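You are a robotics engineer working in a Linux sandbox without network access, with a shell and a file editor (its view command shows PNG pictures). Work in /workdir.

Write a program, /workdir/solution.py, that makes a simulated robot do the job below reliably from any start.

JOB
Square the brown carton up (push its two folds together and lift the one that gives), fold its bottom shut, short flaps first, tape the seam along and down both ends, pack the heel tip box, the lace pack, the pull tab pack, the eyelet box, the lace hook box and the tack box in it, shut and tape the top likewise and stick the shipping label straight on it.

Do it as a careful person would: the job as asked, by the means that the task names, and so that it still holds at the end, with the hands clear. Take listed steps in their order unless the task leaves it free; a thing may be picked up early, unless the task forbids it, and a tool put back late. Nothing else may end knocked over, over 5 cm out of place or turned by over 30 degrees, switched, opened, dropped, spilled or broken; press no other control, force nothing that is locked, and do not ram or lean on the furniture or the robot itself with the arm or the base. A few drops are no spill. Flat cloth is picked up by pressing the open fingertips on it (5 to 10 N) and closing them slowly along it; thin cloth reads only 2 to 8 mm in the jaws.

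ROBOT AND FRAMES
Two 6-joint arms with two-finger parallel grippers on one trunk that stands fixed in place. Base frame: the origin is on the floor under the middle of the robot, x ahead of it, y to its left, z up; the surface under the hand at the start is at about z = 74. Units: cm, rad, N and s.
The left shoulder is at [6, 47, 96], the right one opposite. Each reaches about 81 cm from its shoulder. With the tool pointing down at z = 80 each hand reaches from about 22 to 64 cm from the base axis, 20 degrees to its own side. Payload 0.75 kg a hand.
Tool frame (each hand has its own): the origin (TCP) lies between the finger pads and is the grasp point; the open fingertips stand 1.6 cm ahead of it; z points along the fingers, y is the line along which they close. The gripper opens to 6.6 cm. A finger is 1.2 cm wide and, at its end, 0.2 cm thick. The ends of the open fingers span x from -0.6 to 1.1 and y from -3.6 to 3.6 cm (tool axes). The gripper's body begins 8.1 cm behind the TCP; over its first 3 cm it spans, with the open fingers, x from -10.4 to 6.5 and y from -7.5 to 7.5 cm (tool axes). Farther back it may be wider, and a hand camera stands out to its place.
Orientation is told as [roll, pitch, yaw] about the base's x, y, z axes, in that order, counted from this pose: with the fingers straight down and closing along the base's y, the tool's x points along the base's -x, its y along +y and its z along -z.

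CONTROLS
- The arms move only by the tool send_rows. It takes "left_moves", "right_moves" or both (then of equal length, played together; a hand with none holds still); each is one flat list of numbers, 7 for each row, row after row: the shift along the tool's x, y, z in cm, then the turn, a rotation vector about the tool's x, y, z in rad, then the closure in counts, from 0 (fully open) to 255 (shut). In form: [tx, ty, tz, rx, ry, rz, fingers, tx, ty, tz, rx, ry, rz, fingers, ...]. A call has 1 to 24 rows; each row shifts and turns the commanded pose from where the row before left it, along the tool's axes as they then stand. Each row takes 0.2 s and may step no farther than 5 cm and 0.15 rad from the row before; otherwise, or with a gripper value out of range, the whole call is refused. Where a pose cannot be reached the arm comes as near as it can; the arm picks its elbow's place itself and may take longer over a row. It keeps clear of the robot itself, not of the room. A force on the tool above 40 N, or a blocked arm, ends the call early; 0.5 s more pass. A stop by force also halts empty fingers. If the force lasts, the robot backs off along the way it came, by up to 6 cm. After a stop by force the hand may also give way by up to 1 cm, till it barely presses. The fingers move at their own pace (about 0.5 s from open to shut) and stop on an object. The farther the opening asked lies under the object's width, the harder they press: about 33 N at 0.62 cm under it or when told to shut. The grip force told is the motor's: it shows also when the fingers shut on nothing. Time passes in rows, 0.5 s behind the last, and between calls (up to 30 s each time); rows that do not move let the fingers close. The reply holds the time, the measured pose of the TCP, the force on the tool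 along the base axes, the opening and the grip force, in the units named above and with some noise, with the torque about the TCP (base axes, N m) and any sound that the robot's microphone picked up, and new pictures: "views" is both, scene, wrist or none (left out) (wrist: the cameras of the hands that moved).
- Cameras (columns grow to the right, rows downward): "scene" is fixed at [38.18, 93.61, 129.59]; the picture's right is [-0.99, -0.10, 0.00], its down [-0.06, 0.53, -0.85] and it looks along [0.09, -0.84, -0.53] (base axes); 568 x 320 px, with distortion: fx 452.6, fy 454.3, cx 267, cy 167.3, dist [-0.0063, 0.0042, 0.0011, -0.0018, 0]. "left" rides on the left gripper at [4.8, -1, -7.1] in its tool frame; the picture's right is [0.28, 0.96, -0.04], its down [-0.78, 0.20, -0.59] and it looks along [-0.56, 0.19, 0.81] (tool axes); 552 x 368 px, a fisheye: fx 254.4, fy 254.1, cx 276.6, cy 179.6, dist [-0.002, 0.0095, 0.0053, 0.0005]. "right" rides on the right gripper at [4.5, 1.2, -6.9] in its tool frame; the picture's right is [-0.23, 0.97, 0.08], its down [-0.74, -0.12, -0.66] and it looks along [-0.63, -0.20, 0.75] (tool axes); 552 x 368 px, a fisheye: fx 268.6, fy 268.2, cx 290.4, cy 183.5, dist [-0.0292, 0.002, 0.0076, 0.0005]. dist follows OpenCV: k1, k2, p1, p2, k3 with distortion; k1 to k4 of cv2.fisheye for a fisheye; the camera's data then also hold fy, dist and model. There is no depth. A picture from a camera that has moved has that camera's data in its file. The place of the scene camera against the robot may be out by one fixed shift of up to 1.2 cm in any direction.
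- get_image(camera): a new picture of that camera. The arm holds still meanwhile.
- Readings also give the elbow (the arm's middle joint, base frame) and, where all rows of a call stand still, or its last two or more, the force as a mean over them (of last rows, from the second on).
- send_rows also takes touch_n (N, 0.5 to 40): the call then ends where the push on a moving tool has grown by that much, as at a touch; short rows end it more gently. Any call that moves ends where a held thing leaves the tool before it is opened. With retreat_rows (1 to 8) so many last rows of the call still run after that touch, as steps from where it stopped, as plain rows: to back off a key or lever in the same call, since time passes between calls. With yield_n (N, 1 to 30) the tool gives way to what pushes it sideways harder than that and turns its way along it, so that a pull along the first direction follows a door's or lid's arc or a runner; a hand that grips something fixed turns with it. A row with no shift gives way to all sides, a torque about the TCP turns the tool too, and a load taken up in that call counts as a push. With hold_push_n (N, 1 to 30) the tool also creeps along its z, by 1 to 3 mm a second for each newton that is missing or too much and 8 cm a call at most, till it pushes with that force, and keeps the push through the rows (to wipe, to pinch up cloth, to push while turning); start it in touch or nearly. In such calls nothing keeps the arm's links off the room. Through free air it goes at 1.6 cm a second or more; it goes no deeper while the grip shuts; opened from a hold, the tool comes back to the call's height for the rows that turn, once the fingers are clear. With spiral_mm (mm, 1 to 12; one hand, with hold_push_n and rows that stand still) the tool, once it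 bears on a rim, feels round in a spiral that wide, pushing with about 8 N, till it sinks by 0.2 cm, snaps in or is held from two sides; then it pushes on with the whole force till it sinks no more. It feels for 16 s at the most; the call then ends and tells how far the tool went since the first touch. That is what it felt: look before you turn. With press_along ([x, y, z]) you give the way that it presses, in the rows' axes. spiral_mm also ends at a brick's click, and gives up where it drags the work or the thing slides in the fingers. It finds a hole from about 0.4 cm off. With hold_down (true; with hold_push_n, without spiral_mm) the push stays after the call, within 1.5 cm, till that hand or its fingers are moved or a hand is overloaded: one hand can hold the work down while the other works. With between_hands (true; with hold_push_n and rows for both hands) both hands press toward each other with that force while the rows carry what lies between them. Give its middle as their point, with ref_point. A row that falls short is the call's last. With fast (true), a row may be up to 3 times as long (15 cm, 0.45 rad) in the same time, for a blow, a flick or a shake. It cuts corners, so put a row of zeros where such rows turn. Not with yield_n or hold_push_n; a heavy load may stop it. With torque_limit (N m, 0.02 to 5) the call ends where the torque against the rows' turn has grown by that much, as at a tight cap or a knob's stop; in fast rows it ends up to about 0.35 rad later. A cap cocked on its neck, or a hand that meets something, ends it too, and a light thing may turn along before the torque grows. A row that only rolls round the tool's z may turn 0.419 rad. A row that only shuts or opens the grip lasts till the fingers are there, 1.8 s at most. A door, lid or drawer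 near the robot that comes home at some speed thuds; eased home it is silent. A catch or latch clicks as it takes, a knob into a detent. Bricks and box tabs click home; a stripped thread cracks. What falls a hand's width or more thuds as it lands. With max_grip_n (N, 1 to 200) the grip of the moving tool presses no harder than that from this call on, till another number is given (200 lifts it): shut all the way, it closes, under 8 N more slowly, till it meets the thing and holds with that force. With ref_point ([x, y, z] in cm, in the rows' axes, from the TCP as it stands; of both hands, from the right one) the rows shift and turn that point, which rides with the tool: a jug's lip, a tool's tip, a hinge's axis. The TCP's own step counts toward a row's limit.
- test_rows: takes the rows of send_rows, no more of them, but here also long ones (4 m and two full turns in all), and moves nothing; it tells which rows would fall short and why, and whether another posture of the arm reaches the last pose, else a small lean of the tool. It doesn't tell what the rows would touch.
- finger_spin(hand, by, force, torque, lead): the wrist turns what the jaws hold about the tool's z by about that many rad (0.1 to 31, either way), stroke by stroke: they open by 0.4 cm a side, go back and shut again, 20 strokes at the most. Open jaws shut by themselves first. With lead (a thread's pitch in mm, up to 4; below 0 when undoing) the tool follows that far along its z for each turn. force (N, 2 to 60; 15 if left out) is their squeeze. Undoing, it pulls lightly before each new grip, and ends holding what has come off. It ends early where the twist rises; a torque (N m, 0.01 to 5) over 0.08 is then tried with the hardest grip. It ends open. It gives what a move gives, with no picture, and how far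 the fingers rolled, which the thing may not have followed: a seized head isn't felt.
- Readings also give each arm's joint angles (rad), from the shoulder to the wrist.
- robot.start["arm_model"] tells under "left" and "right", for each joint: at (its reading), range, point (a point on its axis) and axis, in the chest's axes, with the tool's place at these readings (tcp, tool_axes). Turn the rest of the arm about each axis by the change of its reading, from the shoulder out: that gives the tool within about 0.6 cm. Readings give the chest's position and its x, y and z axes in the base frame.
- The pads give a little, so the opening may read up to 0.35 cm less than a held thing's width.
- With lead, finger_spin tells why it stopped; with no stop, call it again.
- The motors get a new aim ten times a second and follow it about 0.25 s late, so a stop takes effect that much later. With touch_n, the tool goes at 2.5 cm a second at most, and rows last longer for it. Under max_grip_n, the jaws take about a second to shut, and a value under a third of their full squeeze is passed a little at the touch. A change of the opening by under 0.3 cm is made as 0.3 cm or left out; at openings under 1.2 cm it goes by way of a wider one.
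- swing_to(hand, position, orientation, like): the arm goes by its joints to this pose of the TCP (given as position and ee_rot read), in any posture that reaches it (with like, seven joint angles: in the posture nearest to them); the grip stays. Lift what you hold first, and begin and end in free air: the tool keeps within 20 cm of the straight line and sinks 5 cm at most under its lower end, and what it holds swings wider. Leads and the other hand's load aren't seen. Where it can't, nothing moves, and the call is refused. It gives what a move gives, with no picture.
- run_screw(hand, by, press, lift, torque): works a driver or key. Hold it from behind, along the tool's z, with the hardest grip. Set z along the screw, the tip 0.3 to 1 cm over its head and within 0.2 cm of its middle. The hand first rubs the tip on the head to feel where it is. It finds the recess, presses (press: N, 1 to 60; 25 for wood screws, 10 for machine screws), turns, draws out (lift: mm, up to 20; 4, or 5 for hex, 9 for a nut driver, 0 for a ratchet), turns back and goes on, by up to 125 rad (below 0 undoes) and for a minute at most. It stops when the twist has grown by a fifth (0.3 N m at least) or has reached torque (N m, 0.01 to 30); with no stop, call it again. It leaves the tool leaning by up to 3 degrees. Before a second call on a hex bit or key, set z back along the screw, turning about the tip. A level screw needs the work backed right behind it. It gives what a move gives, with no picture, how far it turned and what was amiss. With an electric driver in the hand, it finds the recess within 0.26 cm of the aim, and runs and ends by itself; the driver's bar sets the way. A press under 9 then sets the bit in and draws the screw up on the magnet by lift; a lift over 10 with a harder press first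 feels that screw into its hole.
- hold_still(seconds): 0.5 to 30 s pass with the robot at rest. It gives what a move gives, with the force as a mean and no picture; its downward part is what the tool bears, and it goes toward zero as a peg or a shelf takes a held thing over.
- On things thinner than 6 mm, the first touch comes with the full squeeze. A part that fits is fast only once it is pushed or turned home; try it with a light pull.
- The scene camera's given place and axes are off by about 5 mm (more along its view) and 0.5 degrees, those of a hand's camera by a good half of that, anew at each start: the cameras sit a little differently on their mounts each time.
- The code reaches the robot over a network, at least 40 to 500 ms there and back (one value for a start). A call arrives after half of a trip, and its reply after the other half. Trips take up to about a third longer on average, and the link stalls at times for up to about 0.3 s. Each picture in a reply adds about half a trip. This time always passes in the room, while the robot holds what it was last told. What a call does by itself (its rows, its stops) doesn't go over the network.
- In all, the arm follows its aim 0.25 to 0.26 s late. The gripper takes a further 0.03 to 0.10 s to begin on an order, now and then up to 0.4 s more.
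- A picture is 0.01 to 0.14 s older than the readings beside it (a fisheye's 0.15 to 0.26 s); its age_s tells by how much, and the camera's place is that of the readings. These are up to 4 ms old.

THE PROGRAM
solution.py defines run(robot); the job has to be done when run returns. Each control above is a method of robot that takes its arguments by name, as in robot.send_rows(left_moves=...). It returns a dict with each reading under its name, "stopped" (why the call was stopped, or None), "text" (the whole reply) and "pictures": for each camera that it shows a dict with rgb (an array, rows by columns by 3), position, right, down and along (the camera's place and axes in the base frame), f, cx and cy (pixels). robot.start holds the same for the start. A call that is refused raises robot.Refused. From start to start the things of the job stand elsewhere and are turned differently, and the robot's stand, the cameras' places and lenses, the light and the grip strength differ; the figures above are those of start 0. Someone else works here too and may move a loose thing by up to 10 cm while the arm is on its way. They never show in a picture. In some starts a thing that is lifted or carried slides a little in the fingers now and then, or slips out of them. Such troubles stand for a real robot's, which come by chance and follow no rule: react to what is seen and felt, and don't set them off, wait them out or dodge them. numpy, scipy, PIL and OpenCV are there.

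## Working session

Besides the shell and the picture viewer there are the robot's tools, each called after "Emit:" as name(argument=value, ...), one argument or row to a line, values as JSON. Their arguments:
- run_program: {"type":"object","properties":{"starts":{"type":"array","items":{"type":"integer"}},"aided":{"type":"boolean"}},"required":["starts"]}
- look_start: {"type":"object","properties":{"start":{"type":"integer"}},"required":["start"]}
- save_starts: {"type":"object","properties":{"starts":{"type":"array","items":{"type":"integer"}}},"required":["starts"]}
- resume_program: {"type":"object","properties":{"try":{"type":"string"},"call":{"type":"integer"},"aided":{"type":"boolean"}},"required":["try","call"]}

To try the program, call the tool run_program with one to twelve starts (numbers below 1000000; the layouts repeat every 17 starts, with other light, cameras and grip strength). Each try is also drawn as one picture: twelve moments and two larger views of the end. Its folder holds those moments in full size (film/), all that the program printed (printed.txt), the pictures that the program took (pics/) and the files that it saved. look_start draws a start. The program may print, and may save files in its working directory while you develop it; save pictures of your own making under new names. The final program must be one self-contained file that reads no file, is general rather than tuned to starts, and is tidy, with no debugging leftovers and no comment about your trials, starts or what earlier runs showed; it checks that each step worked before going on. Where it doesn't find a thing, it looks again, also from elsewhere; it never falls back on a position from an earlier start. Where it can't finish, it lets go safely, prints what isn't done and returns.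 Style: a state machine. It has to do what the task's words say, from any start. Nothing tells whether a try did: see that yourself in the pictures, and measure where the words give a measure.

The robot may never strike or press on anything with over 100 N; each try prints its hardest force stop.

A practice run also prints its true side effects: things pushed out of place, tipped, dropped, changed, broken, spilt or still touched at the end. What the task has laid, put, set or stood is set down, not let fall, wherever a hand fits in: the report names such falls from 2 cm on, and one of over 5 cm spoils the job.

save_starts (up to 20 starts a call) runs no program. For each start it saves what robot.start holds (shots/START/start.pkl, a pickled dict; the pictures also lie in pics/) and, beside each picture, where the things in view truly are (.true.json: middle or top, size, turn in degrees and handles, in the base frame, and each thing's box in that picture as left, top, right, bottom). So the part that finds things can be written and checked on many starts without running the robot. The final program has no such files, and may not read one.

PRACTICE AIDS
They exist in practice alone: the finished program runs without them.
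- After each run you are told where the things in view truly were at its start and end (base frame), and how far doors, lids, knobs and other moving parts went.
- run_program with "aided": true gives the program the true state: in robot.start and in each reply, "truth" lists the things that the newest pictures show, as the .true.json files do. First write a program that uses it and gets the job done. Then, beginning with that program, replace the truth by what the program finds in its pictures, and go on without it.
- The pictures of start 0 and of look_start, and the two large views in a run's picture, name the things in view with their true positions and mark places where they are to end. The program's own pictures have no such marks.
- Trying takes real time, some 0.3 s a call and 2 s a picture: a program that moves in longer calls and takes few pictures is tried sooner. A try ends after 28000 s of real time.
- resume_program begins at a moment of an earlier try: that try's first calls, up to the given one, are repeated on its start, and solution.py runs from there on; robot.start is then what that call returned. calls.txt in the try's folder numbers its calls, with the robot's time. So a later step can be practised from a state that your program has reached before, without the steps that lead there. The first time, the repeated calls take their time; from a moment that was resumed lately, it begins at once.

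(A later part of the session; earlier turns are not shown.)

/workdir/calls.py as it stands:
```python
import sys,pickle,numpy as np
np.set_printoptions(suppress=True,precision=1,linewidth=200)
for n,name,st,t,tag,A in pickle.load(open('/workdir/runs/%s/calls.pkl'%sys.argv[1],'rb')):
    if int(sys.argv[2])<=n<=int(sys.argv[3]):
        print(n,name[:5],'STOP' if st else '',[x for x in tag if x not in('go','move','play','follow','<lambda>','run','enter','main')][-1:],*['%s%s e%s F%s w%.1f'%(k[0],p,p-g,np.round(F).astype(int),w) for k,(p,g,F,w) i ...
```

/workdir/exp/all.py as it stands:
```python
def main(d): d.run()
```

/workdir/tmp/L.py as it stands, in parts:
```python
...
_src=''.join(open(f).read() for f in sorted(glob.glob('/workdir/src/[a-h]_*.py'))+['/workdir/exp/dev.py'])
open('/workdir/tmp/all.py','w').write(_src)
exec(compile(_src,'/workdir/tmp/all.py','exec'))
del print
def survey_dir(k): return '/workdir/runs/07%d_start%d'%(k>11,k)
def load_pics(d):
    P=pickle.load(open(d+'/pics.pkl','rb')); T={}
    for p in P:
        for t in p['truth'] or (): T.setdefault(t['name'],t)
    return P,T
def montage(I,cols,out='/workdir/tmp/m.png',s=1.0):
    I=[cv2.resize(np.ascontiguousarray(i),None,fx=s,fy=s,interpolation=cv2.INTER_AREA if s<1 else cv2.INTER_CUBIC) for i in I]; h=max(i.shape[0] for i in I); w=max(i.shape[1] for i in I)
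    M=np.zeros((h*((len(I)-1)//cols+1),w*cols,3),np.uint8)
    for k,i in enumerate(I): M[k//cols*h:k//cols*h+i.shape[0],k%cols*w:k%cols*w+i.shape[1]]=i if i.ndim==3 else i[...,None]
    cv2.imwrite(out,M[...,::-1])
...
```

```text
truly, at the end (base frame, cm): brown carton middle [33.3, 9.5, 88.4], turned -91.0 degrees; heel tip box middle [67.0, 30.0, 77.1], turned 53.0 degrees; brown carton inside top [42.0, 9.3, 92.8], turned -91.0 degrees; lace pack middle [65.6, 40.6, 76.6], turned -86.0 degrees; pull tab pack middle [58.7, 31.2, 76.4], turned 83.0 degrees; eyelet box middle [57.4, 41.4, 76.9], turned -148.0 degrees; lace hook box middle [72.4, 41.0, 76.9], turned 9.0 degrees; tack box middle [75.5, 29.5, 76.8], turned 78.0 degrees; shipping label middle [66.8, -41.3, 82.2], turned -96.0 degrees; brown carton left wall middle [42.3, 21.2, 88.4], turned to 87.7 degrees (shut 90.0, open 0.0); brown carton left bottom flap middle [42.0, 16.9, 93.1], turned to 89.7 degrees (shut 90.0, open 0.0); red tape gun middle [45.1, -33.4, 77.6], turned 31.0 degrees; brown carton left top flap middle [42.3, 21.2, 79.4], turned to 0.4 degrees (shut 90.0, open 0.0); brown carton front bottom flap middle [37.7, 9.4, 93.4], turned to 89.9 degrees (shut 90.0, open 0.0); brown carton back bottom flap middle [46.4, 8.6, 93.4], turned to 90.0 degrees (shut 90.0, open 0.0); brown carton back wall middle [50.7, 8.5, 88.4], turned to 92.3 degrees (shut 90.0, open 0.0)
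truly, parts that move: brown carton back bottom flap turns from 90 (shut) to 0 (open) degrees: 0 at the start, 0 to 90.3 on the way, 90 at the end; brown carton right bottom flap turns from 90 (shut) to 0 (open) degrees: -0 at the start, -0 to 138.7 on the way, 89.7 at the end; brown carton back wall turns from 90 (shut) to 0 (open) degrees: 178 at the start, 48.1 to 178 on the way, 92.3 at the end; brown carton front bottom flap turns from 90 (shut) to 0 (open) degrees: 0 at the start, -1.4 to 90.3 on the way, 89.9 at the end; brown carton back top flap turns from 90 (shut) to 0 (open) degrees: 0 at the start, 0 to 0.2 on the way, 0.2 at the end; brown carton left bottom flap turns from 90 (shut) to 0 (open) degrees: 0 at the start, -0.3 to 145.2 on the way, 89.7 at the end; brown carton left wall turns from 90 (shut) to 0 (open) degrees: 2 at the start, 2 to 131.9 on the way, 87.7 at the end; brown carton right top flap turns from 90 (shut) to 0 (open) degrees: -0 at the start, -0.6 to -0 on the way, -0.6 at the end

start 124: the program ran to its end; ended at 1466 s after 597 calls; force stops 2, the hardest at 40 N; side effects: none; picture: runs/084_start124/film.png
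truly, at the start (base frame, cm): brown carton middle [42.7, 4.2, 74.4], turned -98.0 degrees; heel tip box middle [54.4, 40.7, 76.5], turned 25.0 degrees; brown carton inside top [38.3, 4.8, 83.1], turned -98.0 degrees; lace pack middle [43.9, 37.4, 76.0], turned -160.0 degrees; pull tab pack middle [56.5, 32.9, 75.9], turned 22.0 degrees; eyelet box middle [52.6, 47.8, 76.2], turned 138.0 degrees; lace hook box middle [44.2, 29.9, 76.2], turned -51.0 degrees; tack box middle [41.1, 43.4, 76.2], turned -111.0 degrees; shipping label middle [76.8, -35.9, 81.7], turned -56.0 degrees; brown carton back bottom flap middle [31.0, -11.3, 75.4], turned to 0.0 degrees (shut 90.0, open 0.0); brown carton back wall middle [40.3, -12.6, 75.4], turned to 178.0 degrees (shut 90.0, open 0.0); brown carton front bottom flap middle [33.4, 5.5, 74.4], turned to 0.0 degrees (shut 90.0, open 0.0); brown carton left bottom flap middle [34.3, 8.9, 75.1], turned to 0.0 degrees (shut 90.0, open 0.0); brown carton right bottom flap middle [30.9, -14.8, 74.7], turned to -0.0 degrees (shut 90.0, open 0.0); brown carton left wall middle [43.2, 7.7, 75.1], turned to 2.0 degrees (shut 90.0, open 0.0); spares board middle [48.4, 38.0, 74.5], turned -160.0 degrees
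truly, at the end (base frame, cm): brown carton middle [44.1, -1.2, 79.5], turned -29.0 degrees; shipping label middle [37.9, -11.6, 84.7], turned -118.0 degrees; spares board middle [48.4, 38.0, 74.5], turned -160.0 degrees; red tape gun middle [55.4, -34.3, 77.1], turned 44.0 degrees; brown carton back top flap middle [37.9, -12.7, 84.5], turned to 90.2 degrees (shut 90.0, open 0.0); brown carton back wall middle [35.8, -16.5, 79.5], turned to 91.1 degrees (shut 90.0, open 0.0); brown carton right top flap middle [46.8, -12.7, 84.1], turned to 90.0 degrees (shut 90.0, open 0.0); brown carton right wall middle [50.6, -14.8, 79.5], turned to 88.9 degrees (shut 90.0, open 0.0); brown carton left top flap middle [33.1, -4.9, 84.1], turned to 90.0 degrees (shut 90.0, open 0.0); brown carton front top flap middle [42.0, -4.9, 84.5], turned to 90.2 degrees (shut 90.0, open 0.0)
truly, parts that move: brown carton back bottom flap turns from 90 (shut) to 0 (open) degrees: 0 at the start, 0 to 90.3 on the way, 90 at the end; brown carton back wall turns from 90 (shut) to 0 (open) degrees: 178 at the start, 48.1 to 178 on the way, 91.1 at the end; brown carton front bottom flap turns from 90 (shut) to 0 (open) degrees: 0 at the start, -0.4 to 90.3 on the way, 90 at the end; brown carton left bottom flap turns from 90 (shut) to 0 (open) degrees: 0 at the start, -1.1 to 142.4 on the way, 89.7 at the end; brown carton right bottom flap turns from 90 (shut) to 0 (open) degrees: -0 at the start, -1 to 142 on the way, 89.7 at the end; brown carton left wall turns from 90 (shut) to 0 (open) degrees: 2 at the start, 2 to 131.9 on the way, 88.9 at the end; brown carton right wall turns from 90 (shut) to 0 (open) degrees: 2 at the start, 2 to 89.8 on the way, 88.9 at the end; brown carton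 right top flap turns from 90 (shut) to 0 (open) degrees: -0 at the start, -0 to 107.8 on the way, 90 at the end

start 125: the program ran to its end; ended at 1182 s after 530 calls; force stops 0; side effects: none; picture: runs/084_start125/film.png
truly, at the start (base frame, cm): brown carton middle [34.5, 18.2, 73.8], turned -72.0 degrees; heel tip box middle [35.0, 46.7, 75.9], turned -81.0 degrees; brown carton inside top [30.3, 16.8, 82.5], turned -72.0 degrees; lace pack middle [43.7, 48.0, 75.6], turned -6.0 degrees; pull tab pack middle [33.4, 55.6, 75.4], turned -150.0 degrees; eyelet box middle [45.6, 57.7, 75.6], turned 49.0 degrees; lace hook box middle [45.3, 40.2, 75.6], turned 60.0 degrees; tack box middle [35.0, 39.5, 75.6], turned -3.0 degrees; shipping label middle [64.0, -24.4, 81.2], turned -61.0 degrees; brown carton back bottom flap middle [30.7, -0.8, 74.8], turned to 0.0 degrees (shut 90.0, open 0.0); brown carton back wall middle [39.7, 2.0, 74.8], turned to 178.0 degrees (shut 90.0, open 0.0); spares board middle [39.6, 48.1, 74.0], turned -1.0 degrees; brown carton front bottom flap middle [25.6, 15.3, 73.8], turned to 0.0 degrees (shut 90.0, open 0.0); brown carton left bottom flap middle [24.9, 18.8, 74.5], turned to 0.0 degrees (shut 90.0, open 0.0); brown carton back top flap middle [48.6, 4.9, 74.8], turned to 0.0 degrees (shut 90.0, open 0.0); brown carton left wall middle [33.4, 21.5, 74.5], turned to 2.0 degrees (shut 90.0, open 0.0)
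truly, at the end (base frame, cm): brown carton middle [43.7, 7.9, 78.9], turned -27.0 degrees; shipping label middle [38.2, -2.9, 84.1], turned -116.0 degrees; spares board middle [39.6, 48.1, 74.0], turned -1.0 degrees; red tape gun middle [39.7, -28.4, 76.6], turned 77.0 degrees; brown carton back wall middle [35.9, -7.6, 78.9], turned to 90.5 degrees (shut 90.0, open 0.0); brown carton back top flap middle [37.8, -3.8, 83.9], turned to 90.2 degrees (shut 90.0, open 0.0); brown carton front top flap middle [41.7, 4.1, 83.9], turned to 90.2 degrees (shut 90.0, open 0.0); brown carton left top flap middle [32.8, 3.8, 83.6], turned to 90.0 degrees (shut 90.0, open 0.0); label feeder middle [66.3, -23.1, 77.4], turned -61.0 degrees; brown carton right top flap middle [46.7, -3.5, 83.6], turned to 90.0 degrees (shut 90.0, open 0.0); brown carton left wall middle [28.9, 5.7, 78.9], turned to 89.5 degrees (shut 90.0, open 0.0)
truly, parts that move: brown carton back bottom flap turns from 90 (shut) to 0 (open) degrees: 0 at the start, 0 to 90.3 on the way, 90 at the end; brown carton back wall turns from 90 (shut) to 0 (open) degrees: 178 at the start, 48.5 to 178 on the way, 90.5 at the end; brown carton front bottom flap turns from 90 (shut) to 0 (open) degrees: 0 at the start, -0.8 to 90.3 on the way, 90 at the end; brown carton left bottom flap turns from 90 (shut) to 0 (open) degrees: 0 at the start, 0 to 141.7 on the way, 89.7 at the end; brown carton back top flap turns from 90 (shut) to 0 (open) degrees: 0 at the start, -3.2 to 90.3 on the way, 90.2 at the end; brown carton left wall turns from 90 (shut) to 0 (open) degrees: 2 at the start, 2 to 131.5 on the way, 89.5 at the end; brown carton left top flap turns from 90 (shut) to 0 (open) degrees: 0 at the start,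 0 to 122.8 on the way, 90 at the end; brown carton front top flap turns from 90 (shut) to 0 (open) degrees: 0 at the start, -0.5 to 90.3 on the way, 90.2 at the end

start 126: the program ran to its end; ended at 1286 s after 538 calls; force stops 0; side effects: none; picture: runs/084_start126/film.png
truly, at the start (base frame, cm): brown carton middle [42.8, -1.3, 73.6], turned -71.0 degrees; heel tip box middle [50.0, 27.8, 75.8], turned 80.0 degrees; brown carton inside top [38.6, -2.8, 82.2], turned -71.0 degrees; lace pack middle [43.2, 35.3, 75.3], turned -54.0 degrees; pull tab pack middle [42.0, 23.4, 75.1], turned 147.0 degrees; eyelet box middle [46.8, 41.9, 75.5], turned 34.0 degrees; lace hook box middle [35.5, 29.6, 75.5], turned -12.0 degrees; tack box middle [56.1, 33.9, 75.4], turned 58.0 degrees; shipping label middle [76.2, -35.3, 80.9], turned -49.0 degrees; brown carton left bottom flap middle [33.2, -0.9, 74.3], turned to 0.0 degrees (shut 90.0, open 0.0); brown carton front bottom flap middle [33.9, -4.4, 73.6], turned to 0.0 degrees (shut 90.0, open 0.0); brown carton left wall middle [41.7, 2.0, 74.3], turned to 2.0 degrees (shut 90.0, open 0.0); spares board middle [44.9, 32.3, 73.7], turned 138.0 degrees; brown carton back bottom flap middle [39.5, -20.4, 74.6], turned to 0.0 degrees (shut 90.0, open 0.0); brown carton left top flap middle [50.2, 4.9, 74.3], turned to 0.0 degrees (shut 90.0, open 0.0); brown carton front top flap middle [51.7, 1.7, 73.6], turned to 0.0 degrees (shut 90.0, open 0.0)
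truly, at the end (base frame, cm): brown carton middle [44.2, -0.9, 78.6], turned -28.0 degrees; shipping label middle [38.5, -11.8, 83.9], turned -115.0 degrees; spares board middle [44.9, 32.3, 73.7], turned 138.0 degrees; red tape gun middle [52.9, -38.4, 76.3], turned -8.0 degrees; brown carton back top flap middle [38.3, -12.5, 83.7], turned to 90.2 degrees (shut 90.0, open 0.0); brown carton back wall middle [36.2, -16.3, 78.6], turned to 90.8 degrees (shut 90.0, open 0.0); brown carton right top flap middle [47.2, -12.3, 83.3], turned to 90.0 degrees (shut 90.0, open 0.0); brown carton right wall middle [51.0, -14.3, 78.6], turned to 89.2 degrees (shut 90.0, open 0.0); brown carton left top flap middle [33.3, -4.8, 83.3], turned to 90.0 degrees (shut 90.0, open 0.0); brown carton front top flap middle [42.2, -4.7, 83.7], turned to 90.2 degrees (shut 90.0, open 0.0)
truly, parts that move: brown carton left bottom flap turns from 90 (shut) to 0 (open) degrees: 0 at the start, -0.2 to 144.3 on the way, 89.7 at the end; brown carton front bottom flap turns from 90 (shut) to 0 (open) degrees: 0 at the start, -1.1 to 90.3 on the way, 90 at the end; brown carton left wall turns from 90 (shut) to 0 (open) degrees: 2 at the start, 2 to 132.8 on the way, 89.2 at the end; brown carton back bottom flap turns from 90 (shut) to 0 (open) degrees: 0 at the start, 0 to 90.3 on the way, 90 at the end; brown carton left top flap turns from 90 (shut) to 0 (open) degrees: 0 at the start, 0 to 121.7 on the way, 90 at the end; brown carton front top flap turns from 90 (shut) to 0 (open) degrees: 0 at the start, -0.5 to 90.8 on the way, 90.2 at the end; brown carton back wall turns from 90 (shut) to 0 (open) degrees: 178 at the start, 47.2 to 178 on the way, 90.8 at the end; brown carton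 back top flap turns from 90 (shut) to 0 (open) degrees: 0 at the start, -2.6 to 90.3 on the way, 90.2 at the end

start 129: the program ran to its end; ended at 509 s after 181 calls; force stops 0; side effects: order carton is still touched; picture: runs/084_start129/film.png
truly, at the start (base frame, cm): brown carton middle [43.0, -0.9, 74.6], turned -78.0 degrees; heel tip box middle [44.0, 29.1, 76.8], turned -49.0 degrees; brown carton inside top [38.7, -1.8, 83.2], turned -78.0 degrees; lace pack middle [33.4, 27.9, 76.2], turned -41.0 degrees; pull tab pack middle [42.2, 20.3, 76.0], turned -22.0 degrees; eyelet box middle [33.3, 20.7, 76.5], turned -24.0 degrees; lace hook box middle [32.5, 36.3, 76.5], turned -107.0 degrees; tack box middle [43.2, 37.5, 76.4], turned 39.0 degrees; shipping label middle [76.2, -33.3, 81.9], turned -100.0 degrees; spares board middle [38.4, 28.5, 74.7], turned -174.0 degrees; brown carton left bottom flap middle [33.5, 0.7, 75.2], turned to 0.0 degrees (shut 90.0, open 0.0); brown carton front bottom flap middle [33.8, -2.8, 74.6], turned to 0.0 degrees (shut 90.0, open 0.0); brown carton back bottom flap middle [37.4, -19.5, 75.5], turned to 0.0 degrees (shut 90.0, open 0.0); brown carton left wall middle [42.3, 2.5, 75.2], turned to 2.0 degrees (shut 90.0, open 0.0); brown carton left top flap middle [51.1, 4.4, 75.2], turned to 0.0 degrees (shut 90.0, open 0.0); brown carton right bottom flap middle [38.5, -22.8, 74.9], turned to -0.0 degrees (shut 90.0, open 0.0)
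truly, at the end (base frame, cm): brown carton middle [17.5, -16.5, 83.4], turned -88.0 degrees; heel tip box middle [44.0, 29.1, 76.8], turned -49.0 degrees; brown carton inside top [23.5, -16.8, 91.1], turned -88.0 degrees; pull tab pack middle [42.2, 20.3, 76.0], turned -22.0 degrees; tack box middle [43.2, 37.5, 76.4], turned 39.0 degrees; shipping label middle [76.2, -33.3, 81.9], turned -100.0 degrees; brown carton right bottom flap middle [21.9, -30.1, 94.4], turned to 0.0 degrees (shut 90.0, open 0.0); brown carton right wall middle [25.7, -29.5, 86.3], turned to 84.4 degrees (shut 90.0, open 0.0); brown carton back bottom flap middle [29.3, -18.8, 99.1], turned to 0.1 degrees (shut 90.0, open 0.0); brown carton back wall middle [33.3, -18.2, 90.6], turned to 95.6 degrees (shut 90.0, open 0.0); brown carton right top flap middle [29.5, -28.9, 78.1], turned to 0.2 degrees (shut 90.0, open 0.0); spares board middle [38.4, 28.5, 74.7], turned -174.0 degrees; red tape gun middle [52.9, -38.0, 77.3], turned 58.0 degrees; brown carton back top flap middle [37.1, -17.5, 82.1], turned to 1.3 degrees (shut 90.0, open 0.0); brown carton front bottom flap middle [13.6, -17.2, 91.9], turned to -0.0 degrees (shut 90.0, open 0.0); brown carton left bottom flap middle [21.3, -5.8, 95.9], turned to -0.0 degrees (shut 90.0, open 0.0)
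truly, parts that move: brown carton left bottom flap turns from 90 (shut) to 0 (open) degrees: 0 at the start, 0 to 0 on the way, -0 at the end; brown carton front bottom flap turns from 90 (shut) to 0 (open) degrees: 0 at the start, 0 to 0 on the way, -0 at the end; brown carton back bottom flap turns from 90 (shut) to 0 (open) degrees: 0 at the start, 0 to 0.1 on the way, 0.1 at the end; brown carton left wall turns from 90 (shut) to 0 (open) degrees: 2 at the start, 2 to 97.6 on the way, 84.4 at the end; brown carton left top flap turns from 90 (shut) to 0 (open) degrees: 0 at the start, -0.3 to 0.4 on the way, 0.4 at the end; brown carton right bottom flap turns from 90 (shut) to 0 (open) degrees: -0 at the start, -0 to -0 on the way, 0 at the end; brown carton right wall turns from 90 (shut) to 0 (open) degrees: 2 at the start, 2 to 133.1 on the way, 84.4 at the end; brown carton back wall turns from 90 (shut) to 0 (open) degrees: 178 at the start, 46.9 to 178 on the way, 95.6 at the end

start 131: the program ran to its end; ended at 1379 s after 487 calls; force stops 0; side effects: none; picture: runs/084_start131/film.png
truly, at the start (base frame, cm): brown carton middle [47.1, 0.9, 74.8], turned -94.0 degrees; heel tip box middle [43.1, 27.5, 76.9], turned -12.0 degrees; brown carton inside top [42.6, 1.2, 83.5], turned -94.0 degrees; lace pack middle [34.2, 27.8, 76.4], turned 69.0 degrees; pull tab pack middle [42.8, 36.8, 76.2], turned -8.0 degrees; eyelet box middle [50.9, 26.2, 76.7], turned -104.0 degrees; lace hook box middle [32.5, 39.4, 76.7], turned 96.0 degrees; tack box middle [51.8, 37.4, 76.6], turned -81.0 degrees; shipping label middle [68.3, -42.4, 82.1], turned -87.0 degrees; brown carton front bottom flap middle [37.7, 1.5, 74.8],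 turned to 0.0 degrees (shut 90.0, open 0.0); brown carton back bottom flap middle [36.7, -15.5, 75.8], turned to 0.0 degrees (shut 90.0, open 0.0); brown carton left bottom flap middle [38.3, 5.0, 75.5], turned to 0.0 degrees (shut 90.0, open 0.0); brown carton right bottom flap middle [36.8, -19.0, 75.1], turned to -0.0 degrees (shut 90.0, open 0.0); brown carton back wall middle [46.0, -16.1, 75.8], turned to 178.0 degrees (shut 90.0, open 0.0); brown carton left wall middle [47.3, 4.4, 75.5], turned to 2.0 degrees (shut 90.0, open 0.0); brown carton right wall middle [45.8, -19.6, 75.1], turned to 2.0 degrees (shut 90.0, open 0.0)
truly, at the end (base frame, cm): brown carton middle [44.1, 4.6, 79.9], turned -28.0 degrees; shipping label middle [38.6, -6.5, 85.1], turned -118.0 degrees; red tape gun middle [46.1, -43.8, 77.5], turned 40.0 degrees; spares board middle [42.8, 33.2, 74.9], turned 93.0 degrees; brown carton back wall middle [36.3, -10.9, 79.9], turned to 91.0 degrees (shut 90.0, open 0.0); brown carton back top flap middle [38.3, -7.1, 84.9], turned to 90.2 degrees (shut 90.0, open 0.0); brown carton right top flap middle [47.2, -6.9, 84.5], turned to 90.0 degrees (shut 90.0, open 0.0); label feeder middle [70.9, -42.3, 78.4], turned -87.0 degrees; brown carton right wall middle [51.0, -8.8, 79.9], turned to 89.0 degrees (shut 90.0, open 0.0)
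truly, parts that move: brown carton front bottom flap turns from 90 (shut) to 0 (open) degrees: 0 at the start, -0.9 to 90.3 on the way, 90 at the end; brown carton back bottom flap turns from 90 (shut) to 0 (open) degrees: 0 at the start, 0 to 90.3 on the way, 90 at the end; brown carton left bottom flap turns from 90 (shut) to 0 (open) degrees: 0 at the start, -0.4 to 142 on the way, 89.7 at the end; brown carton right bottom flap turns from 90 (shut) to 0 (open) degrees: -0 at the start, -0 to 143.4 on the way, 89.7 at the end; brown carton back wall turns from 90 (shut) to 0 (open) degrees: 178 at the start, 48 to 178 on the way, 91 at the end; brown carton left wall turns from 90 (shut) to 0 (open) degrees: 2 at the start, 2 to 95.3 on the way, 89 at the end; brown carton right wall turns from 90 (shut) to 0 (open) degrees: 2 at the start, 2 to 132 on the way, 89 at the end; brown carton right top flap turns from 90 (shut) to 0 (open) degrees: -0 at the start, -0 to 123.1 on the way, 90 at the end

start 132: the program ran to its end; ended at 1354 s after 568 calls; force stops 0; side effects: none; picture: runs/084_start132/film.png
truly, at the start (base frame, cm): brown carton middle [45.1, -5.6, 74.0], turned -83.0 degrees; heel tip box middle [63.5, 26.7, 76.2], turned 121.0 degrees; brown carton inside top [40.7, -6.2, 82.7], turned -83.0 degrees; lace pack middle [54.1, 24.4, 75.7], turned -168.0 degrees; pull tab pack middle [66.5, 17.9, 75.5], turned 22.0 degrees; eyelet box middle [53.6, 32.2, 75.9], turned -72.0 degrees; lace hook box middle [63.0, 35.4, 75.9], turned -180.0 degrees; tack box middle [57.0, 17.9, 75.8], turned 57.0 degrees; shipping label middle [70.2, -44.2, 81.3], turned -103.0 degrees; brown carton front bottom flap middle [35.8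, -6.8, 74.0], turned to 0.0 degrees (shut 90.0, open 0.0); brown carton left bottom flap middle [35.7, -3.3, 74.7], turned to 0.0 degrees (shut 90.0, open 0.0); brown carton back bottom flap middle [38.0, -23.6, 75.0], turned to 0.0 degrees (shut 90.0, open 0.0); brown carton left wall middle [44.6, -2.1, 74.7], turned to 2.0 degrees (shut 90.0, open 0.0); brown carton back wall middle [47.3, -22.4, 75.0], turned to 178.0 degrees (shut 90.0, open 0.0); brown carton right bottom flap middle [38.8, -27.1, 74.3], turned to -0.0 degrees (shut 90.0, open 0.0); brown carton right wall middle [47.7, -25.9, 74.3], turned to 2.0 degrees (shut 90.0, open 0.0)
truly, at the end (base frame, cm): brown carton middle [48.2, 0.4, 79.1], turned -33.0 degrees; shipping label middle [41.4, -10.1, 84.3], turned -124.0 degrees; red tape gun middle [45.7, -46.4, 76.7], turned -15.0 degrees; brown carton back wall middle [39.1, -14.4, 79.1], turned to 91.5 degrees (shut 90.0, open 0.0); brown carton back top flap middle [41.5, -10.8, 84.1], turned to 90.2 degrees (shut 90.0, open 0.0); brown carton right top flap middle [50.2, -11.4, 83.7], turned to 90.0 degrees (shut 90.0, open 0.0); spares board middle [59.0, 25.9, 74.1], turned -164.0 degrees; brown carton right wall middle [53.9, -13.7, 79.1], turned to 88.5 degrees (shut 90.0, open 0.0); brown carton back bottom flap middle [41.5, -10.8, 74.0], turned to 90.0 degrees (shut 90.0, open 0.0); brown carton left top flap middle [37.1, -2.6, 83.7], turned to 90.0 degrees (shut 90.0, open 0.0)
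truly, parts that move: brown carton front bottom flap turns from 90 (shut) to 0 (open) degrees: 0 at the start, -1.1 to 90.3 on the way, 90 at the end; brown carton left bottom flap turns from 90 (shut) to 0 (open) degrees: 0 at the start, 0 to 141.4 on the way, 89.7 at the end; brown carton back bottom flap turns from 90 (shut) to 0 (open) degrees: 0 at the start, -0.2 to 90.3 on the way, 90 at the end; brown carton left wall turns from 90 (shut) to 0 (open) degrees: 2 at the start, 2 to 95.3 on the way, 88.5 at the end; brown carton back wall turns from 90 (shut) to 0 (open) degrees: 178 at the start, 47.6 to 178 on the way, 91.5 at the end; brown carton right bottom flap turns from 90 (shut) to 0 (open) degrees: -0 at the start, -0 to 143 on the way, 89.7 at the end; brown carton right wall turns from 90 (shut) to 0 (open) degrees: 2 at the start, 2 to 132.4 on the way, 88.5 at the end; brown carton right top flap turns from 90 (shut) to 0 (open) degrees: -0 at the start, -0 to 118.7 on the way, 90 at the end

start 133: the program ran to its end; ended at 836 s after 361 calls; force stops 0; side effects: order gun is still touched; picture: runs/084_start133/film.png
truly, at the start (base frame, cm): brown carton middle [49.0, 7.5, 75.2], turned -95.0 degrees; heel tip box middle [72.4, 39.5, 77.3], turned 10.0 degrees; brown carton inside top [44.6, 7.9, 83.8], turned -95.0 degrees; lace pack middle [62.4, 37.3, 76.9], turned 5.0 degrees; pull tab pack middle [71.8, 31.0, 76.7], turned 82.0 degrees; eyelet box middle [73.1, 47.7, 77.1], turned 158.0 degrees; lace hook box middle [64.3, 47.5, 77.1], turned 70.0 degrees; tack box middle [64.3, 30.8, 77.0], turned -91.0 degrees; shipping label middle [74.9, -35.8, 82.5], turned -98.0 degrees; brown carton back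 bottom flap middle [38.1, -8.5, 76.1], turned to 0.0 degrees (shut 90.0, open 0.0); brown carton left bottom flap middle [40.4, 11.8, 75.8], turned to 0.0 degrees (shut 90.0, open 0.0); brown carton front bottom flap middle [39.7, 8.4, 75.2], turned to 0.0 degrees (shut 90.0, open 0.0); brown carton back wall middle [47.5, -9.4, 76.1], turned to 178.0 degrees (shut 90.0, open 0.0); brown carton left wall middle [49.3, 11.0, 75.8], turned to 2.0 degrees (shut 90.0, open 0.0); brown carton left top flap middle [58.3, 10.2, 75.8], turned to 0.0 degrees (shut 90.0, open 0.0); spares board middle [68.0, 39.7, 75.3], turned -177.0 degrees
truly, at the end (base frame, cm): brown carton middle [41.8, -17.8, 88.6], turned -30.0 degrees; heel tip box middle [72.4, 39.5, 77.3], turned 10.0 degrees; brown carton inside top [46.2, -10.3, 93.1], turned -30.0 degrees; lace pack middle [62.4, 37.3, 76.9], turned 5.0 degrees; pull tab pack middle [71.8, 31.0, 76.7], turned 82.0 degrees; eyelet box middle [73.1, 47.7, 77.1], turned 158.0 degrees; lace hook box middle [64.3, 47.5, 77.1], turned 70.0 degrees; tack box middle [64.3, 30.8, 77.0], turned -91.0 degrees; shipping label middle [74.9, -35.8, 82.5], turned -98.0 degrees; red tape gun middle [31.7, -44.1, 101.2], turned 179.0 degrees; brown carton front bottom flap middle [44.0, -14.1, 93.7], turned to 90.2 degrees (shut 90.0, open 0.0); brown carton right bottom flap middle [53.4, -14.4, 93.3], turned to 89.9 degrees (shut 90.0, open 0.0); brown carton front top flap middle [41.9, -17.8, 79.2], turned to 0.9 degrees (shut 90.0, open 0.0); brown carton left bottom flap middle [39.6, -6.7, 93.3], turned to 89.9 degrees (shut 90.0, open 0.0); brown carton back bottom flap middle [49.0, -6.9, 93.7], turned to 90.2 degrees (shut 90.0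, open 0.0); brown carton left wall middle [36.0, -4.3, 88.6], turned to 87.7 degrees (shut 90.0, open 0.0)
truly, parts that move: brown carton back bottom flap turns from 90 (shut) to 0 (open) degrees: 0 at the start, 0 to 90.3 on the way, 90.2 at the end; brown carton left bottom flap turns from 90 (shut) to 0 (open) degrees: 0 at the start, -0.3 to 142.7 on the way, 89.9 at the end; brown carton front bottom flap turns from 90 (shut) to 0 (open) degrees: 0 at the start, 0 to 90.3 on the way, 90.2 at the end; brown carton back wall turns from 90 (shut) to 0 (open) degrees: 178 at the start, 46.6 to 178 on the way, 92.3 at the end; brown carton left wall turns from 90 (shut) to 0 (open) degrees: 2 at the start, 2 to 133.4 on the way, 87.7 at the end; brown carton left top flap turns from 90 (shut) to 0 (open) degrees: 0 at the start, 0 to 0 on the way, 0 at the end; brown carton right bottom flap turns from 90 (shut) to 0 (open) degrees: -0 at the start, -0 to 137.2 on the way, 89.9 at the end; brown carton right wall turns from 90 (shut) to 0 (open) degrees: 2 at the start, 2 to 89.4 on the way, 87.7 at the end

start 135: the program ran to its end; ended at 1340 s after 513 calls; force stops 0; side effects: none; picture: runs/084_start135/film.png
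truly, at the start (base frame, cm): brown carton middle [37.3, -1.6, 73.6], turned -81.0 degrees; heel tip box middle [35.4, 32.1, 75.7], turned 64.0 degrees; brown carton inside top [32.9, -2.2, 82.3], turned -81.0 degrees; lace pack middle [45.6, 39.3, 75.2], turned -150.0 degrees; pull tab pack middle [30.6, 39.6, 75.1], turned -78.0 degrees; eyelet box middle [41.4, 44.7, 75.5], turned 156.0 degrees; lace hook box middle [41.0, 25.3, 75.5], turned 17.0 degrees; tack box middle [49.3, 32.0, 75.4], turned 76.0 degrees; shipping label middle [73.3, -35.4, 80.9], turned -85.0 degrees; spares board middle [40.3, 35.7, 73.7], turned 28.0 degrees; brown carton left bottom flap middle [27.9, 0.5, 74.3], turned to 0.0 degrees (shut 90.0, open 0.0); brown carton front bottom flap middle [28.0, -3.0, 73.6], turned to 0.0 degrees (shut 90.0, open 0.0); brown carton left wall middle [36.7, 1.9, 74.3], turned to 2.0 degrees (shut 90.0, open 0.0); brown carton back bottom flap middle [30.6, -19.8, 74.6], turned to 0.0 degrees (shut 90.0, open 0.0); brown carton back wall middle [39.9, -18.3, 74.6], turned to 178.0 degrees (shut 90.0, open 0.0); brown carton left top flap middle [45.6, 3.3, 74.3], turned to 0.0 degrees (shut 90.0, open 0.0)
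truly, at the end (base frame, cm): brown carton middle [43.6, -1.1, 78.7], turned -30.0 degrees; shipping label middle [37.3, -11.8, 83.9], turned -120.0 degrees; spares board middle [40.3, 35.7, 73.7], turned 28.0 degrees; red tape gun middle [50.7, -39.6, 76.3], turned -5.0 degrees; brown carton back top flap middle [37.4, -12.6, 83.7], turned to 90.1 degrees (shut 90.0, open 0.0); brown carton back wall middle [35.2, -16.3, 78.7], turned to 91.5 degrees (shut 90.0, open 0.0); brown carton right top flap middle [46.1, -12.7, 83.3], turned to 90.0 degrees (shut 90.0, open 0.0); brown carton right wall middle [49.9, -14.8, 78.7], turned to 88.5 degrees (shut 90.0, open 0.0); brown carton front top flap middle [41.4, -4.8, 83.7], turned to 90.3 degrees (shut 90.0, open 0.0); brown carton left top flap middle [32.6, -4.7, 83.3], turned to 90.0 degrees (shut 90.0, open 0.0)
truly, parts that move: brown carton left bottom flap turns from 90 (shut) to 0 (open) degrees: 0 at the start, -0.3 to 143.2 on the way, 89.7 at the end; brown carton front bottom flap turns from 90 (shut) to 0 (open) degrees: 0 at the start, -0.8 to 90.3 on the way, 90 at the end; brown carton left wall turns from 90 (shut) to 0 (open) degrees: 2 at the start, 2 to 98.1 on the way, 88.5 at the end; brown carton back bottom flap turns from 90 (shut) to 0 (open) degrees: 0 at the start, 0 to 90.3 on the way, 90 at the end; brown carton back wall turns from 90 (shut) to 0 (open) degrees: 178 at the start, 46.6 to 178 on the way, 91.5 at the end; brown carton left top flap turns from 90 (shut) to 0 (open) degrees: 0 at the start, 0 to 120.7 on the way, 90 at the end; brown carton right bottom flap turns from 90 (shut) to 0 (open) degrees: -0 at the start, -2.6 to 144.2 on the way, 89.7 at the end; brown carton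 right wall turns from 90 (shut) to 0 (open) degrees: 2 at the start, 2 to 133.4 on the way, 88.5 at the end
```

```bash
cd /workdir; for d in runs/084_*; do echo "## $d"; grep -E "^!!|FAIL|astray|anchor refused|TXT.*(stopped|reach|thud)" $d/out.txt | sed "s/\[('.*('\([a-z_]*\)', [0-9]*), ('\([a-z_]*\)', [0-9]*)\]/<\1.\2>/" | cut -c1-150; done
```

```text
## runs/084_start119
   astray left [-0.   -0.02  0.    0.    0.   -0.01]
## runs/084_start121
## runs/084_start122
   astray right [-0.   -0.04 -0.02 -0.02 -0.01  0.04]
   astray right [-0.   -0.04 -0.02 -0.02 -0.    0.05]
   astray right [-0.   -0.04 -0.02 -0.03 -0.    0.06]
!! #214 tape the right arm does not get through <arrives.check>
   astray right [ 0.   -0.04 -0.02 -0.03 -0.    0.06]
   astray right [-0.   -0.04 -0.02 -0.03 -0.    0.05]
   astray right [-0.   -0.04 -0.02 -0.02 -0.    0.05]
!! #220 tape the right arm does not get through <arrives.check>
   astray right [-0.   -0.04 -0.02 -0.02 -0.    0.05]
   astray right [ 0.   -0.04 -0.02 -0.02 -0.    0.05]
   astray right [-0.   -0.04 -0.02 -0.02 -0.    0.05]
!! #226 tape the right arm does not get through <arrives.check>
   astray right [-0.   -0.04 -0.02 -0.02 -0.    0.05]
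   astray right [-0.   -0.04 -0.02 -0.02 -0.    0.06]
   astray right [-0.   -0.04 -0.02 -0.02 -0.    0.05]
!! #232 tape the right arm does not get through <arrives.check>
   astray right [-0.   -0.04 -0.02 -0.02 -0.    0.06]
   astray right [-0.   -0.04 -0.02 -0.02 -0.    0.05]
   astray right [-0.01 -0.04 -0.02 -0.02 -0.    0.05]
!! #238 tape the right arm does not get through <arrives.check>
   astray right [-0.   -0.03 -0.02 -0.02 -0.    0.05]
   astray right [-0.   -0.03 -0.02 -0.02 -0.    0.05]
   astray right [-0.   -0.03 -0.01 -0.03 -0.    0.06]
!! #244 let_go the right arm does not get through <arrives.check>
## runs/084_start123
!! #228 tape the tape does not run along the seam and down both ends [('tape', 2133), ('check', 1119)]
!! #240 tape the carton is not to be made out [('see_carton', 1319)]
!! #252 tape the carton is not to be made out [('see_carton', 1319)]
!! #264 tape the carton is not to be made out [('see_carton', 1319)]
!! #276 tape the carton is not to be made out [('see_carton', 1319)]
## runs/084_start124
   TXT 291 stopped in row 3 (left hand): the held thing left the tool
   TXT 292 stopped (left hand): the held thing left the tool
!! #292 pack stopped in row 3 (left hand): the held thing left the tool; the commanded pose i <follow.go>
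   TXT 318 stopped in row 3 (left hand): the held thing left the tool
!! #319 pack stopped in row 3 (left hand): the held thing left the tool; the commanded pose i <follow.go>
   astray right [-0.   -0.03 -0.    0.   -0.    0.  ]
   TXT 363 stopped in row 10 (left hand): the held thing left the tool
!! #364 pack stopped in row 10 (left hand): the held thing left the tool; the commanded pose  <arrives.check>
   TXT 483 stopped in row 6 (right hand): the force on the tool passed its limit at 40 N
   TXT 485 stopped in row 2 (right hand): the force on the tool passed its limit at 40 N
   astray left [-0.    0.03 -0.02  0.01  0.01  0.  ]
## runs/084_start125
## runs/084_start126
!! #323 pack the lace hook box is no longer where it was <confirm.check>
## runs/084_start129
!! #85 square_up a hand has slipped off its fold <lift_fold.check>
!! #127 stand the carton is not to be made out <see_carton.see_carton>
!! #139 stand the carton is not to be made out [('see_carton', 1319)]
!! #151 stand the carton is not to be made out [('see_carton', 1319)]
!! #163 stand the carton is not to be made out [('see_carton', 1319)]
!! #175 stand the carton is not to be made out [('see_carton', 1319)]
## runs/084_start131
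## runs/084_start132
!! #189 tape the tape does not take <run_tape.start_tape>
   TXT 510 right hand out of reach, approached as far as the arm can: row 5 (row 5: the arm can't take that pose from this posture; short by 0.5 cm an
   astray left [-0.09 -0.02 -0.09  0.09  0.03  0.3 ]
   astray right [ 0.55 -0.61  0.82  1.61  1.27 -1.87]
## runs/084_start133
   TXT 162 stopped in row 11 (right hand): the held thing left the tool
!! #163 tape stopped in row 11 (right hand): the held thing left the tool; the commanded pose <follow.go>
   astray left [-0.01  0.03 -0.01  0.01  0.01 -0.  ]
!! #225 tape the tape does not take <run_tape.start_tape>
!! #273 tape the tape does not take <run_tape.start_tape>
   astray right [-0.01 -0.05 -0.02 -0.03 -0.    0.05]
   astray right [-0.01 -0.04 -0.02 -0.02 -0.    0.05]
   astray right [-0.01 -0.04 -0.01 -0.03 -0.    0.06]
!! #347 tape the right arm does not get through <arrives.check>
   astray right [-0.01 -0.04 -0.01 -0.03  0.    0.07]
   astray right [-0.01 -0.04 -0.01 -0.03  0.    0.06]
   astray right [-0.01 -0.04 -0.01 -0.03  0.    0.07]
!! #353 tape the right arm does not get through <arrives.check>
   astray right [-0.01 -0.04 -0.01 -0.02 -0.    0.07]
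   astray right [-0.01 -0.04 -0.01 -0.03 -0.    0.07]
   astray right [-0.01 -0.04 -0.01 -0.02  0.01  0.06]
!! #359 let_go the right arm does not get through <arrives.check>
## runs/084_start135
```

```bash
cd /workdir && for s in 122 123; do echo "## $s"; grep -A44 -m1 "== tape" runs/084_start$s/out.txt | grep -v " at [lr] " | cut -c1-130; done; python3 calls.py 084_start122 196 210 r
```

```text
## 122
== tape #154 t411 real532 cpu64
   search tape gun 0.9013157894736842 [ 61.97 -34.45  77.47]
   #156 begin take_gun cost 1.5 choice 30 ['r']
   confirm tape gun 0.7571428571428571 [-0.04  0.19 -0.01] 0.001437364748014508
   #166 begin see_grasp cost 0.0 choice 9 ['r']
   grasp [ 38.72 -17.01  -1.7   -0.13  -0.02  -0.  ] 0.9090909090909091
       TRUE gun [-0.13  0.01  0.04] [-0.11 -0.01 -0.02]
   #172 begin run_tape cost 2.0 choice 0.9910236450702672 ['l', 'r']
   confirm carton 0.7846153846153846 185
   pressed [(20, np.float64(2.1))]
   wall -20.0 press 2.7 given 1.9
   TXT 183 heard: rip
   wall -17.5 press 2.7 given 1.9
   TXT 184 heard: rip
   wall -15.0 press 2.7 given 1.8
   TXT 185 heard: rip
   TXT 186 heard: rip, rip, rip
   pressed [(14, np.float64(2.1))]
   TXT 194 heard: rip, rip, rip
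   TXT 195 heard: rip
   TXT 197 heard: rip
   wall 15.2 press 2.4 given 1.6
   TXT 199 heard: rip
   wall 17.3 press 4.3 given 1.5
   wall 19.5 press 4.3 given 1.5
   TXT 204 heard: snap
   #207 begin put_gun_back cost 0.1 choice 0 ['r']
   astray right [-0.   -0.04 -0.02 -0.02 -0.01  0.04]
   astray right [-0.   -0.04 -0.02 -0.02 -0.    0.05]
   astray right [-0.   -0.04 -0.02 -0.03 -0.    0.06]
!! #214 tape the right arm does not get through [('tape', 2127), ('put_gun_back', 1735), ('begin', 2281), ('begin', 1167), ('trave
   #214 begin put_gun_back cost 0.0 choice 0 ['r']
   astray right [ 0.   -0.04 -0.02 -0.03 -0.    0.06]
   astray right [-0.   -0.04 -0.02 -0.03 -0.    0.05]
   astray right [-0.   -0.04 -0.02 -0.02 -0.    0.05]
!! #220 tape the right arm does not get through [('put_gun_back', 1735), ('begin', 2281), ('begin', 1167), ('travel', 1227), ('arr
   #220 begin put_gun_back cost 0.0 choice 0 ['r']
   astray right [-0.   -0.04 -0.02 -0.02 -0.    0.05]
   astray right [ 0.   -0.04 -0.02 -0.02 -0.    0.05]
   astray right [-0.   -0.04 -0.02 -0.02 -0.    0.05]
!! #226 tape the right arm does not get through [('put_gun_back', 1735), ('begin', 2281), ('begin', 1167), ('travel', 1227), ('arr
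## 123
== tape #156 t369 real536 cpu74
   search tape gun 0.9 [ 59.62 -34.48  77.69]
   #158 begin take_gun cost 2.8 choice 81 ['r']
   confirm tape gun 0.6541353383458647 [ 0.11 -0.02  0.01] -0.0021086407630471204
   #167 begin see_grasp cost 0.1 choice 10 ['r']
   grasp [ 40.66 -17.    -2.06  -0.08  -0.    -0.  ] 0.8552631578947368
       TRUE gun [ 0.08 -0.23  0.16] [ 0.06 -0.23  0.09]
   #173 begin run_tape cost 2.4 choice 1.311260902031273 ['l', 'r']
   confirm carton 0.8291457286432161 189
   pressed [(13, np.float64(2.1))]
   wall -20.0 press 3.6 given 1.9
   TXT 185 heard: rip
   wall -17.5 press 4.3 given 1.9
   TXT 188 heard: snap
   wall -20.0 press 4.3 given 1.8
   TXT 192 heard: rip
   wall -17.5 press 4.3 given 1.7
   wall -15.0 press 4.3 given 1.6
   TXT 194 heard: rip
   pressed [(14, np.float64(2.0))]
   TXT 201 heard: rip
   TXT 202 heard: snap
   wall 15.2 press 4.3 given 0.2
   wall 17.3 press 4.3 given -0.9
   wall 19.5 press 4.3 given -1.1
   #212 begin put_gun_back cost 2.5 choice 12 ['r']
   carton share 0.22
   carton share 0.46
       meant (45.4 -10.8 88.6) yaw -38.6 up -1.00 corner 88.5 [90 90 90 90]
       seen  (45.2 5.6 88.6) yaw -3.2 up -1.00 corner 92.2 [89 92 96 87]
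       TRUE  (41.8 8.8 88.6) yaw -91.2 up -1.00 corner 87.7 [90 90 90 90]
   tape [0.16666666666666666, 1.0, 0.0]
!! #228 tape the tape does not run along the seam and down both ends [('tape', 2133), ('check', 1119)]
   carton share 0.39
   carton share 0.40
       seen  (45.2 5.6 88.6) yaw -3.2 up -1.00 corner 92.2 [90 90 90 90]
       TRUE  (41.8 8.8 88.6) yaw -91.2 up -1.00 corner 87.7 [90 90 90 90]
!! #240 tape the carton is not to be made out [('see_carton', 1319)]
   carton share 0.39
   carton share 0.41
       seen  (45.2 5.6 88.6) yaw -3.2 up -1.00 corner 92.2 [90 90 90 90]
196 send_  ['roll'] r[ 21.2   8.1 105.9] e[0.  0.2 0. ] F[ 2 -7 -3] w2.2
197 send_  ['roll'] r[ 21.6   7.5 104.9] e[-0.9  0.4 -0.1] F[-7 29 -2] w2.2
198 send_  ['roll'] r[ 21.7   7.4 105. ] e[-1.   0.4  0.1] F[-8 28 -2] w2.2
199 send_  ['roll'] r[ 21.9   7.4 102.5] e[-0.8  0.5 -0.2] F[-6  7  2] w2.2
200 send_  ['roll'] r[ 22.2   7.2 102.1] e[-0.8  0.4 -0.4] F[-5  8  2] w2.2
201 send_  ['roll'] r[ 22.4   7.  101.8] e[-0.9  0.4 -0.4] F[-5  8  2] w2.2
202 send_  ['roll'] r[ 22.6   7.  101.6] e[-0.9  0.5 -0.4] F[-5  7  3] w2.2
203 send_  ['roll'] r[22.7  6.9 99.3] e[-0.9  0.5 -0.4] F[-6  7  2] w2.2
204 send_  ['roll'] r[ 28.5   3.2 105.2] e[-0.7  0.4  0.4] F[-2 13 -2] w2.2
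205 send_  ['roll'] r[ 24.4   6.1 104.9] e[ 0.2  0.1 -0.4] F[  1 -22 -12] w2.2
206 send_  ['roll'] r[ 23.4   6.6 111.1] e[ 0.2  0.  -0.4] F[  0 -25 -15] w2.2
207 send_  ['run_tape'] r[ 23.4   6.7 111. ] e[ 0.1  0.1 -0.5] F[ -1 -25 -17] w2.2
208 send_  ['arrives'] r[ 36.9 -13.3 110.8] e[ 0.3  0.1 -0.5] F[0 2 3] w2.2
209 send_  ['arrives'] r[ 46.6 -27.2  92.3] e[0.9 0.6 2.7] F[ 2  4 23] w2.4
210 swing  ['travel'] r[ 46.7 -27.3  92.4] e[ 0.1 -0.1  0.1] F[ 0 -1 -4] w2.3
```

```bash
cd /workdir && cat > tmp/pv.py <<'EOF'
"""pv.py cols scale run:n,n,n ... : montage of pictures by call number (a-b ranges ok)"""
import sys; sys.path.insert(0,'/workdir/tmp')
from L import *
I=[]
for a in sys.argv[3:]:
    run,ns=a.split(':'); d=glob.glob('/workdir/runs/'+run.replace('/','_start'))[0]; P=pickle.load(open(d+'/pics.pkl','rb'))
    for n in ns.split(','):
        cam=n[-1] if n[-1] in 'lrs' else ''; n=n.rstrip('lrs'); lo,hi=(map(int,n.split('-')) if '-' in n else (int(n),int(n)))
        for p in P:
            if lo<=p['n']<=hi and p['cam'].startswith(cam):
                im=cv2.imdecode(np.frombuffer(p['data']['rgb'],np.uint8),-1); cv2.putText(im,'%s #%d'%(run,p['n']),(5,22),0,.7,(255,255,0),2); I.append(im)
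montage(I,int(sys.argv[1]),s=float(sys.argv[2]))
EOF
python3 tmp/pv.py 3 0.75 084/123:218-232
```

```text
(no output)
```

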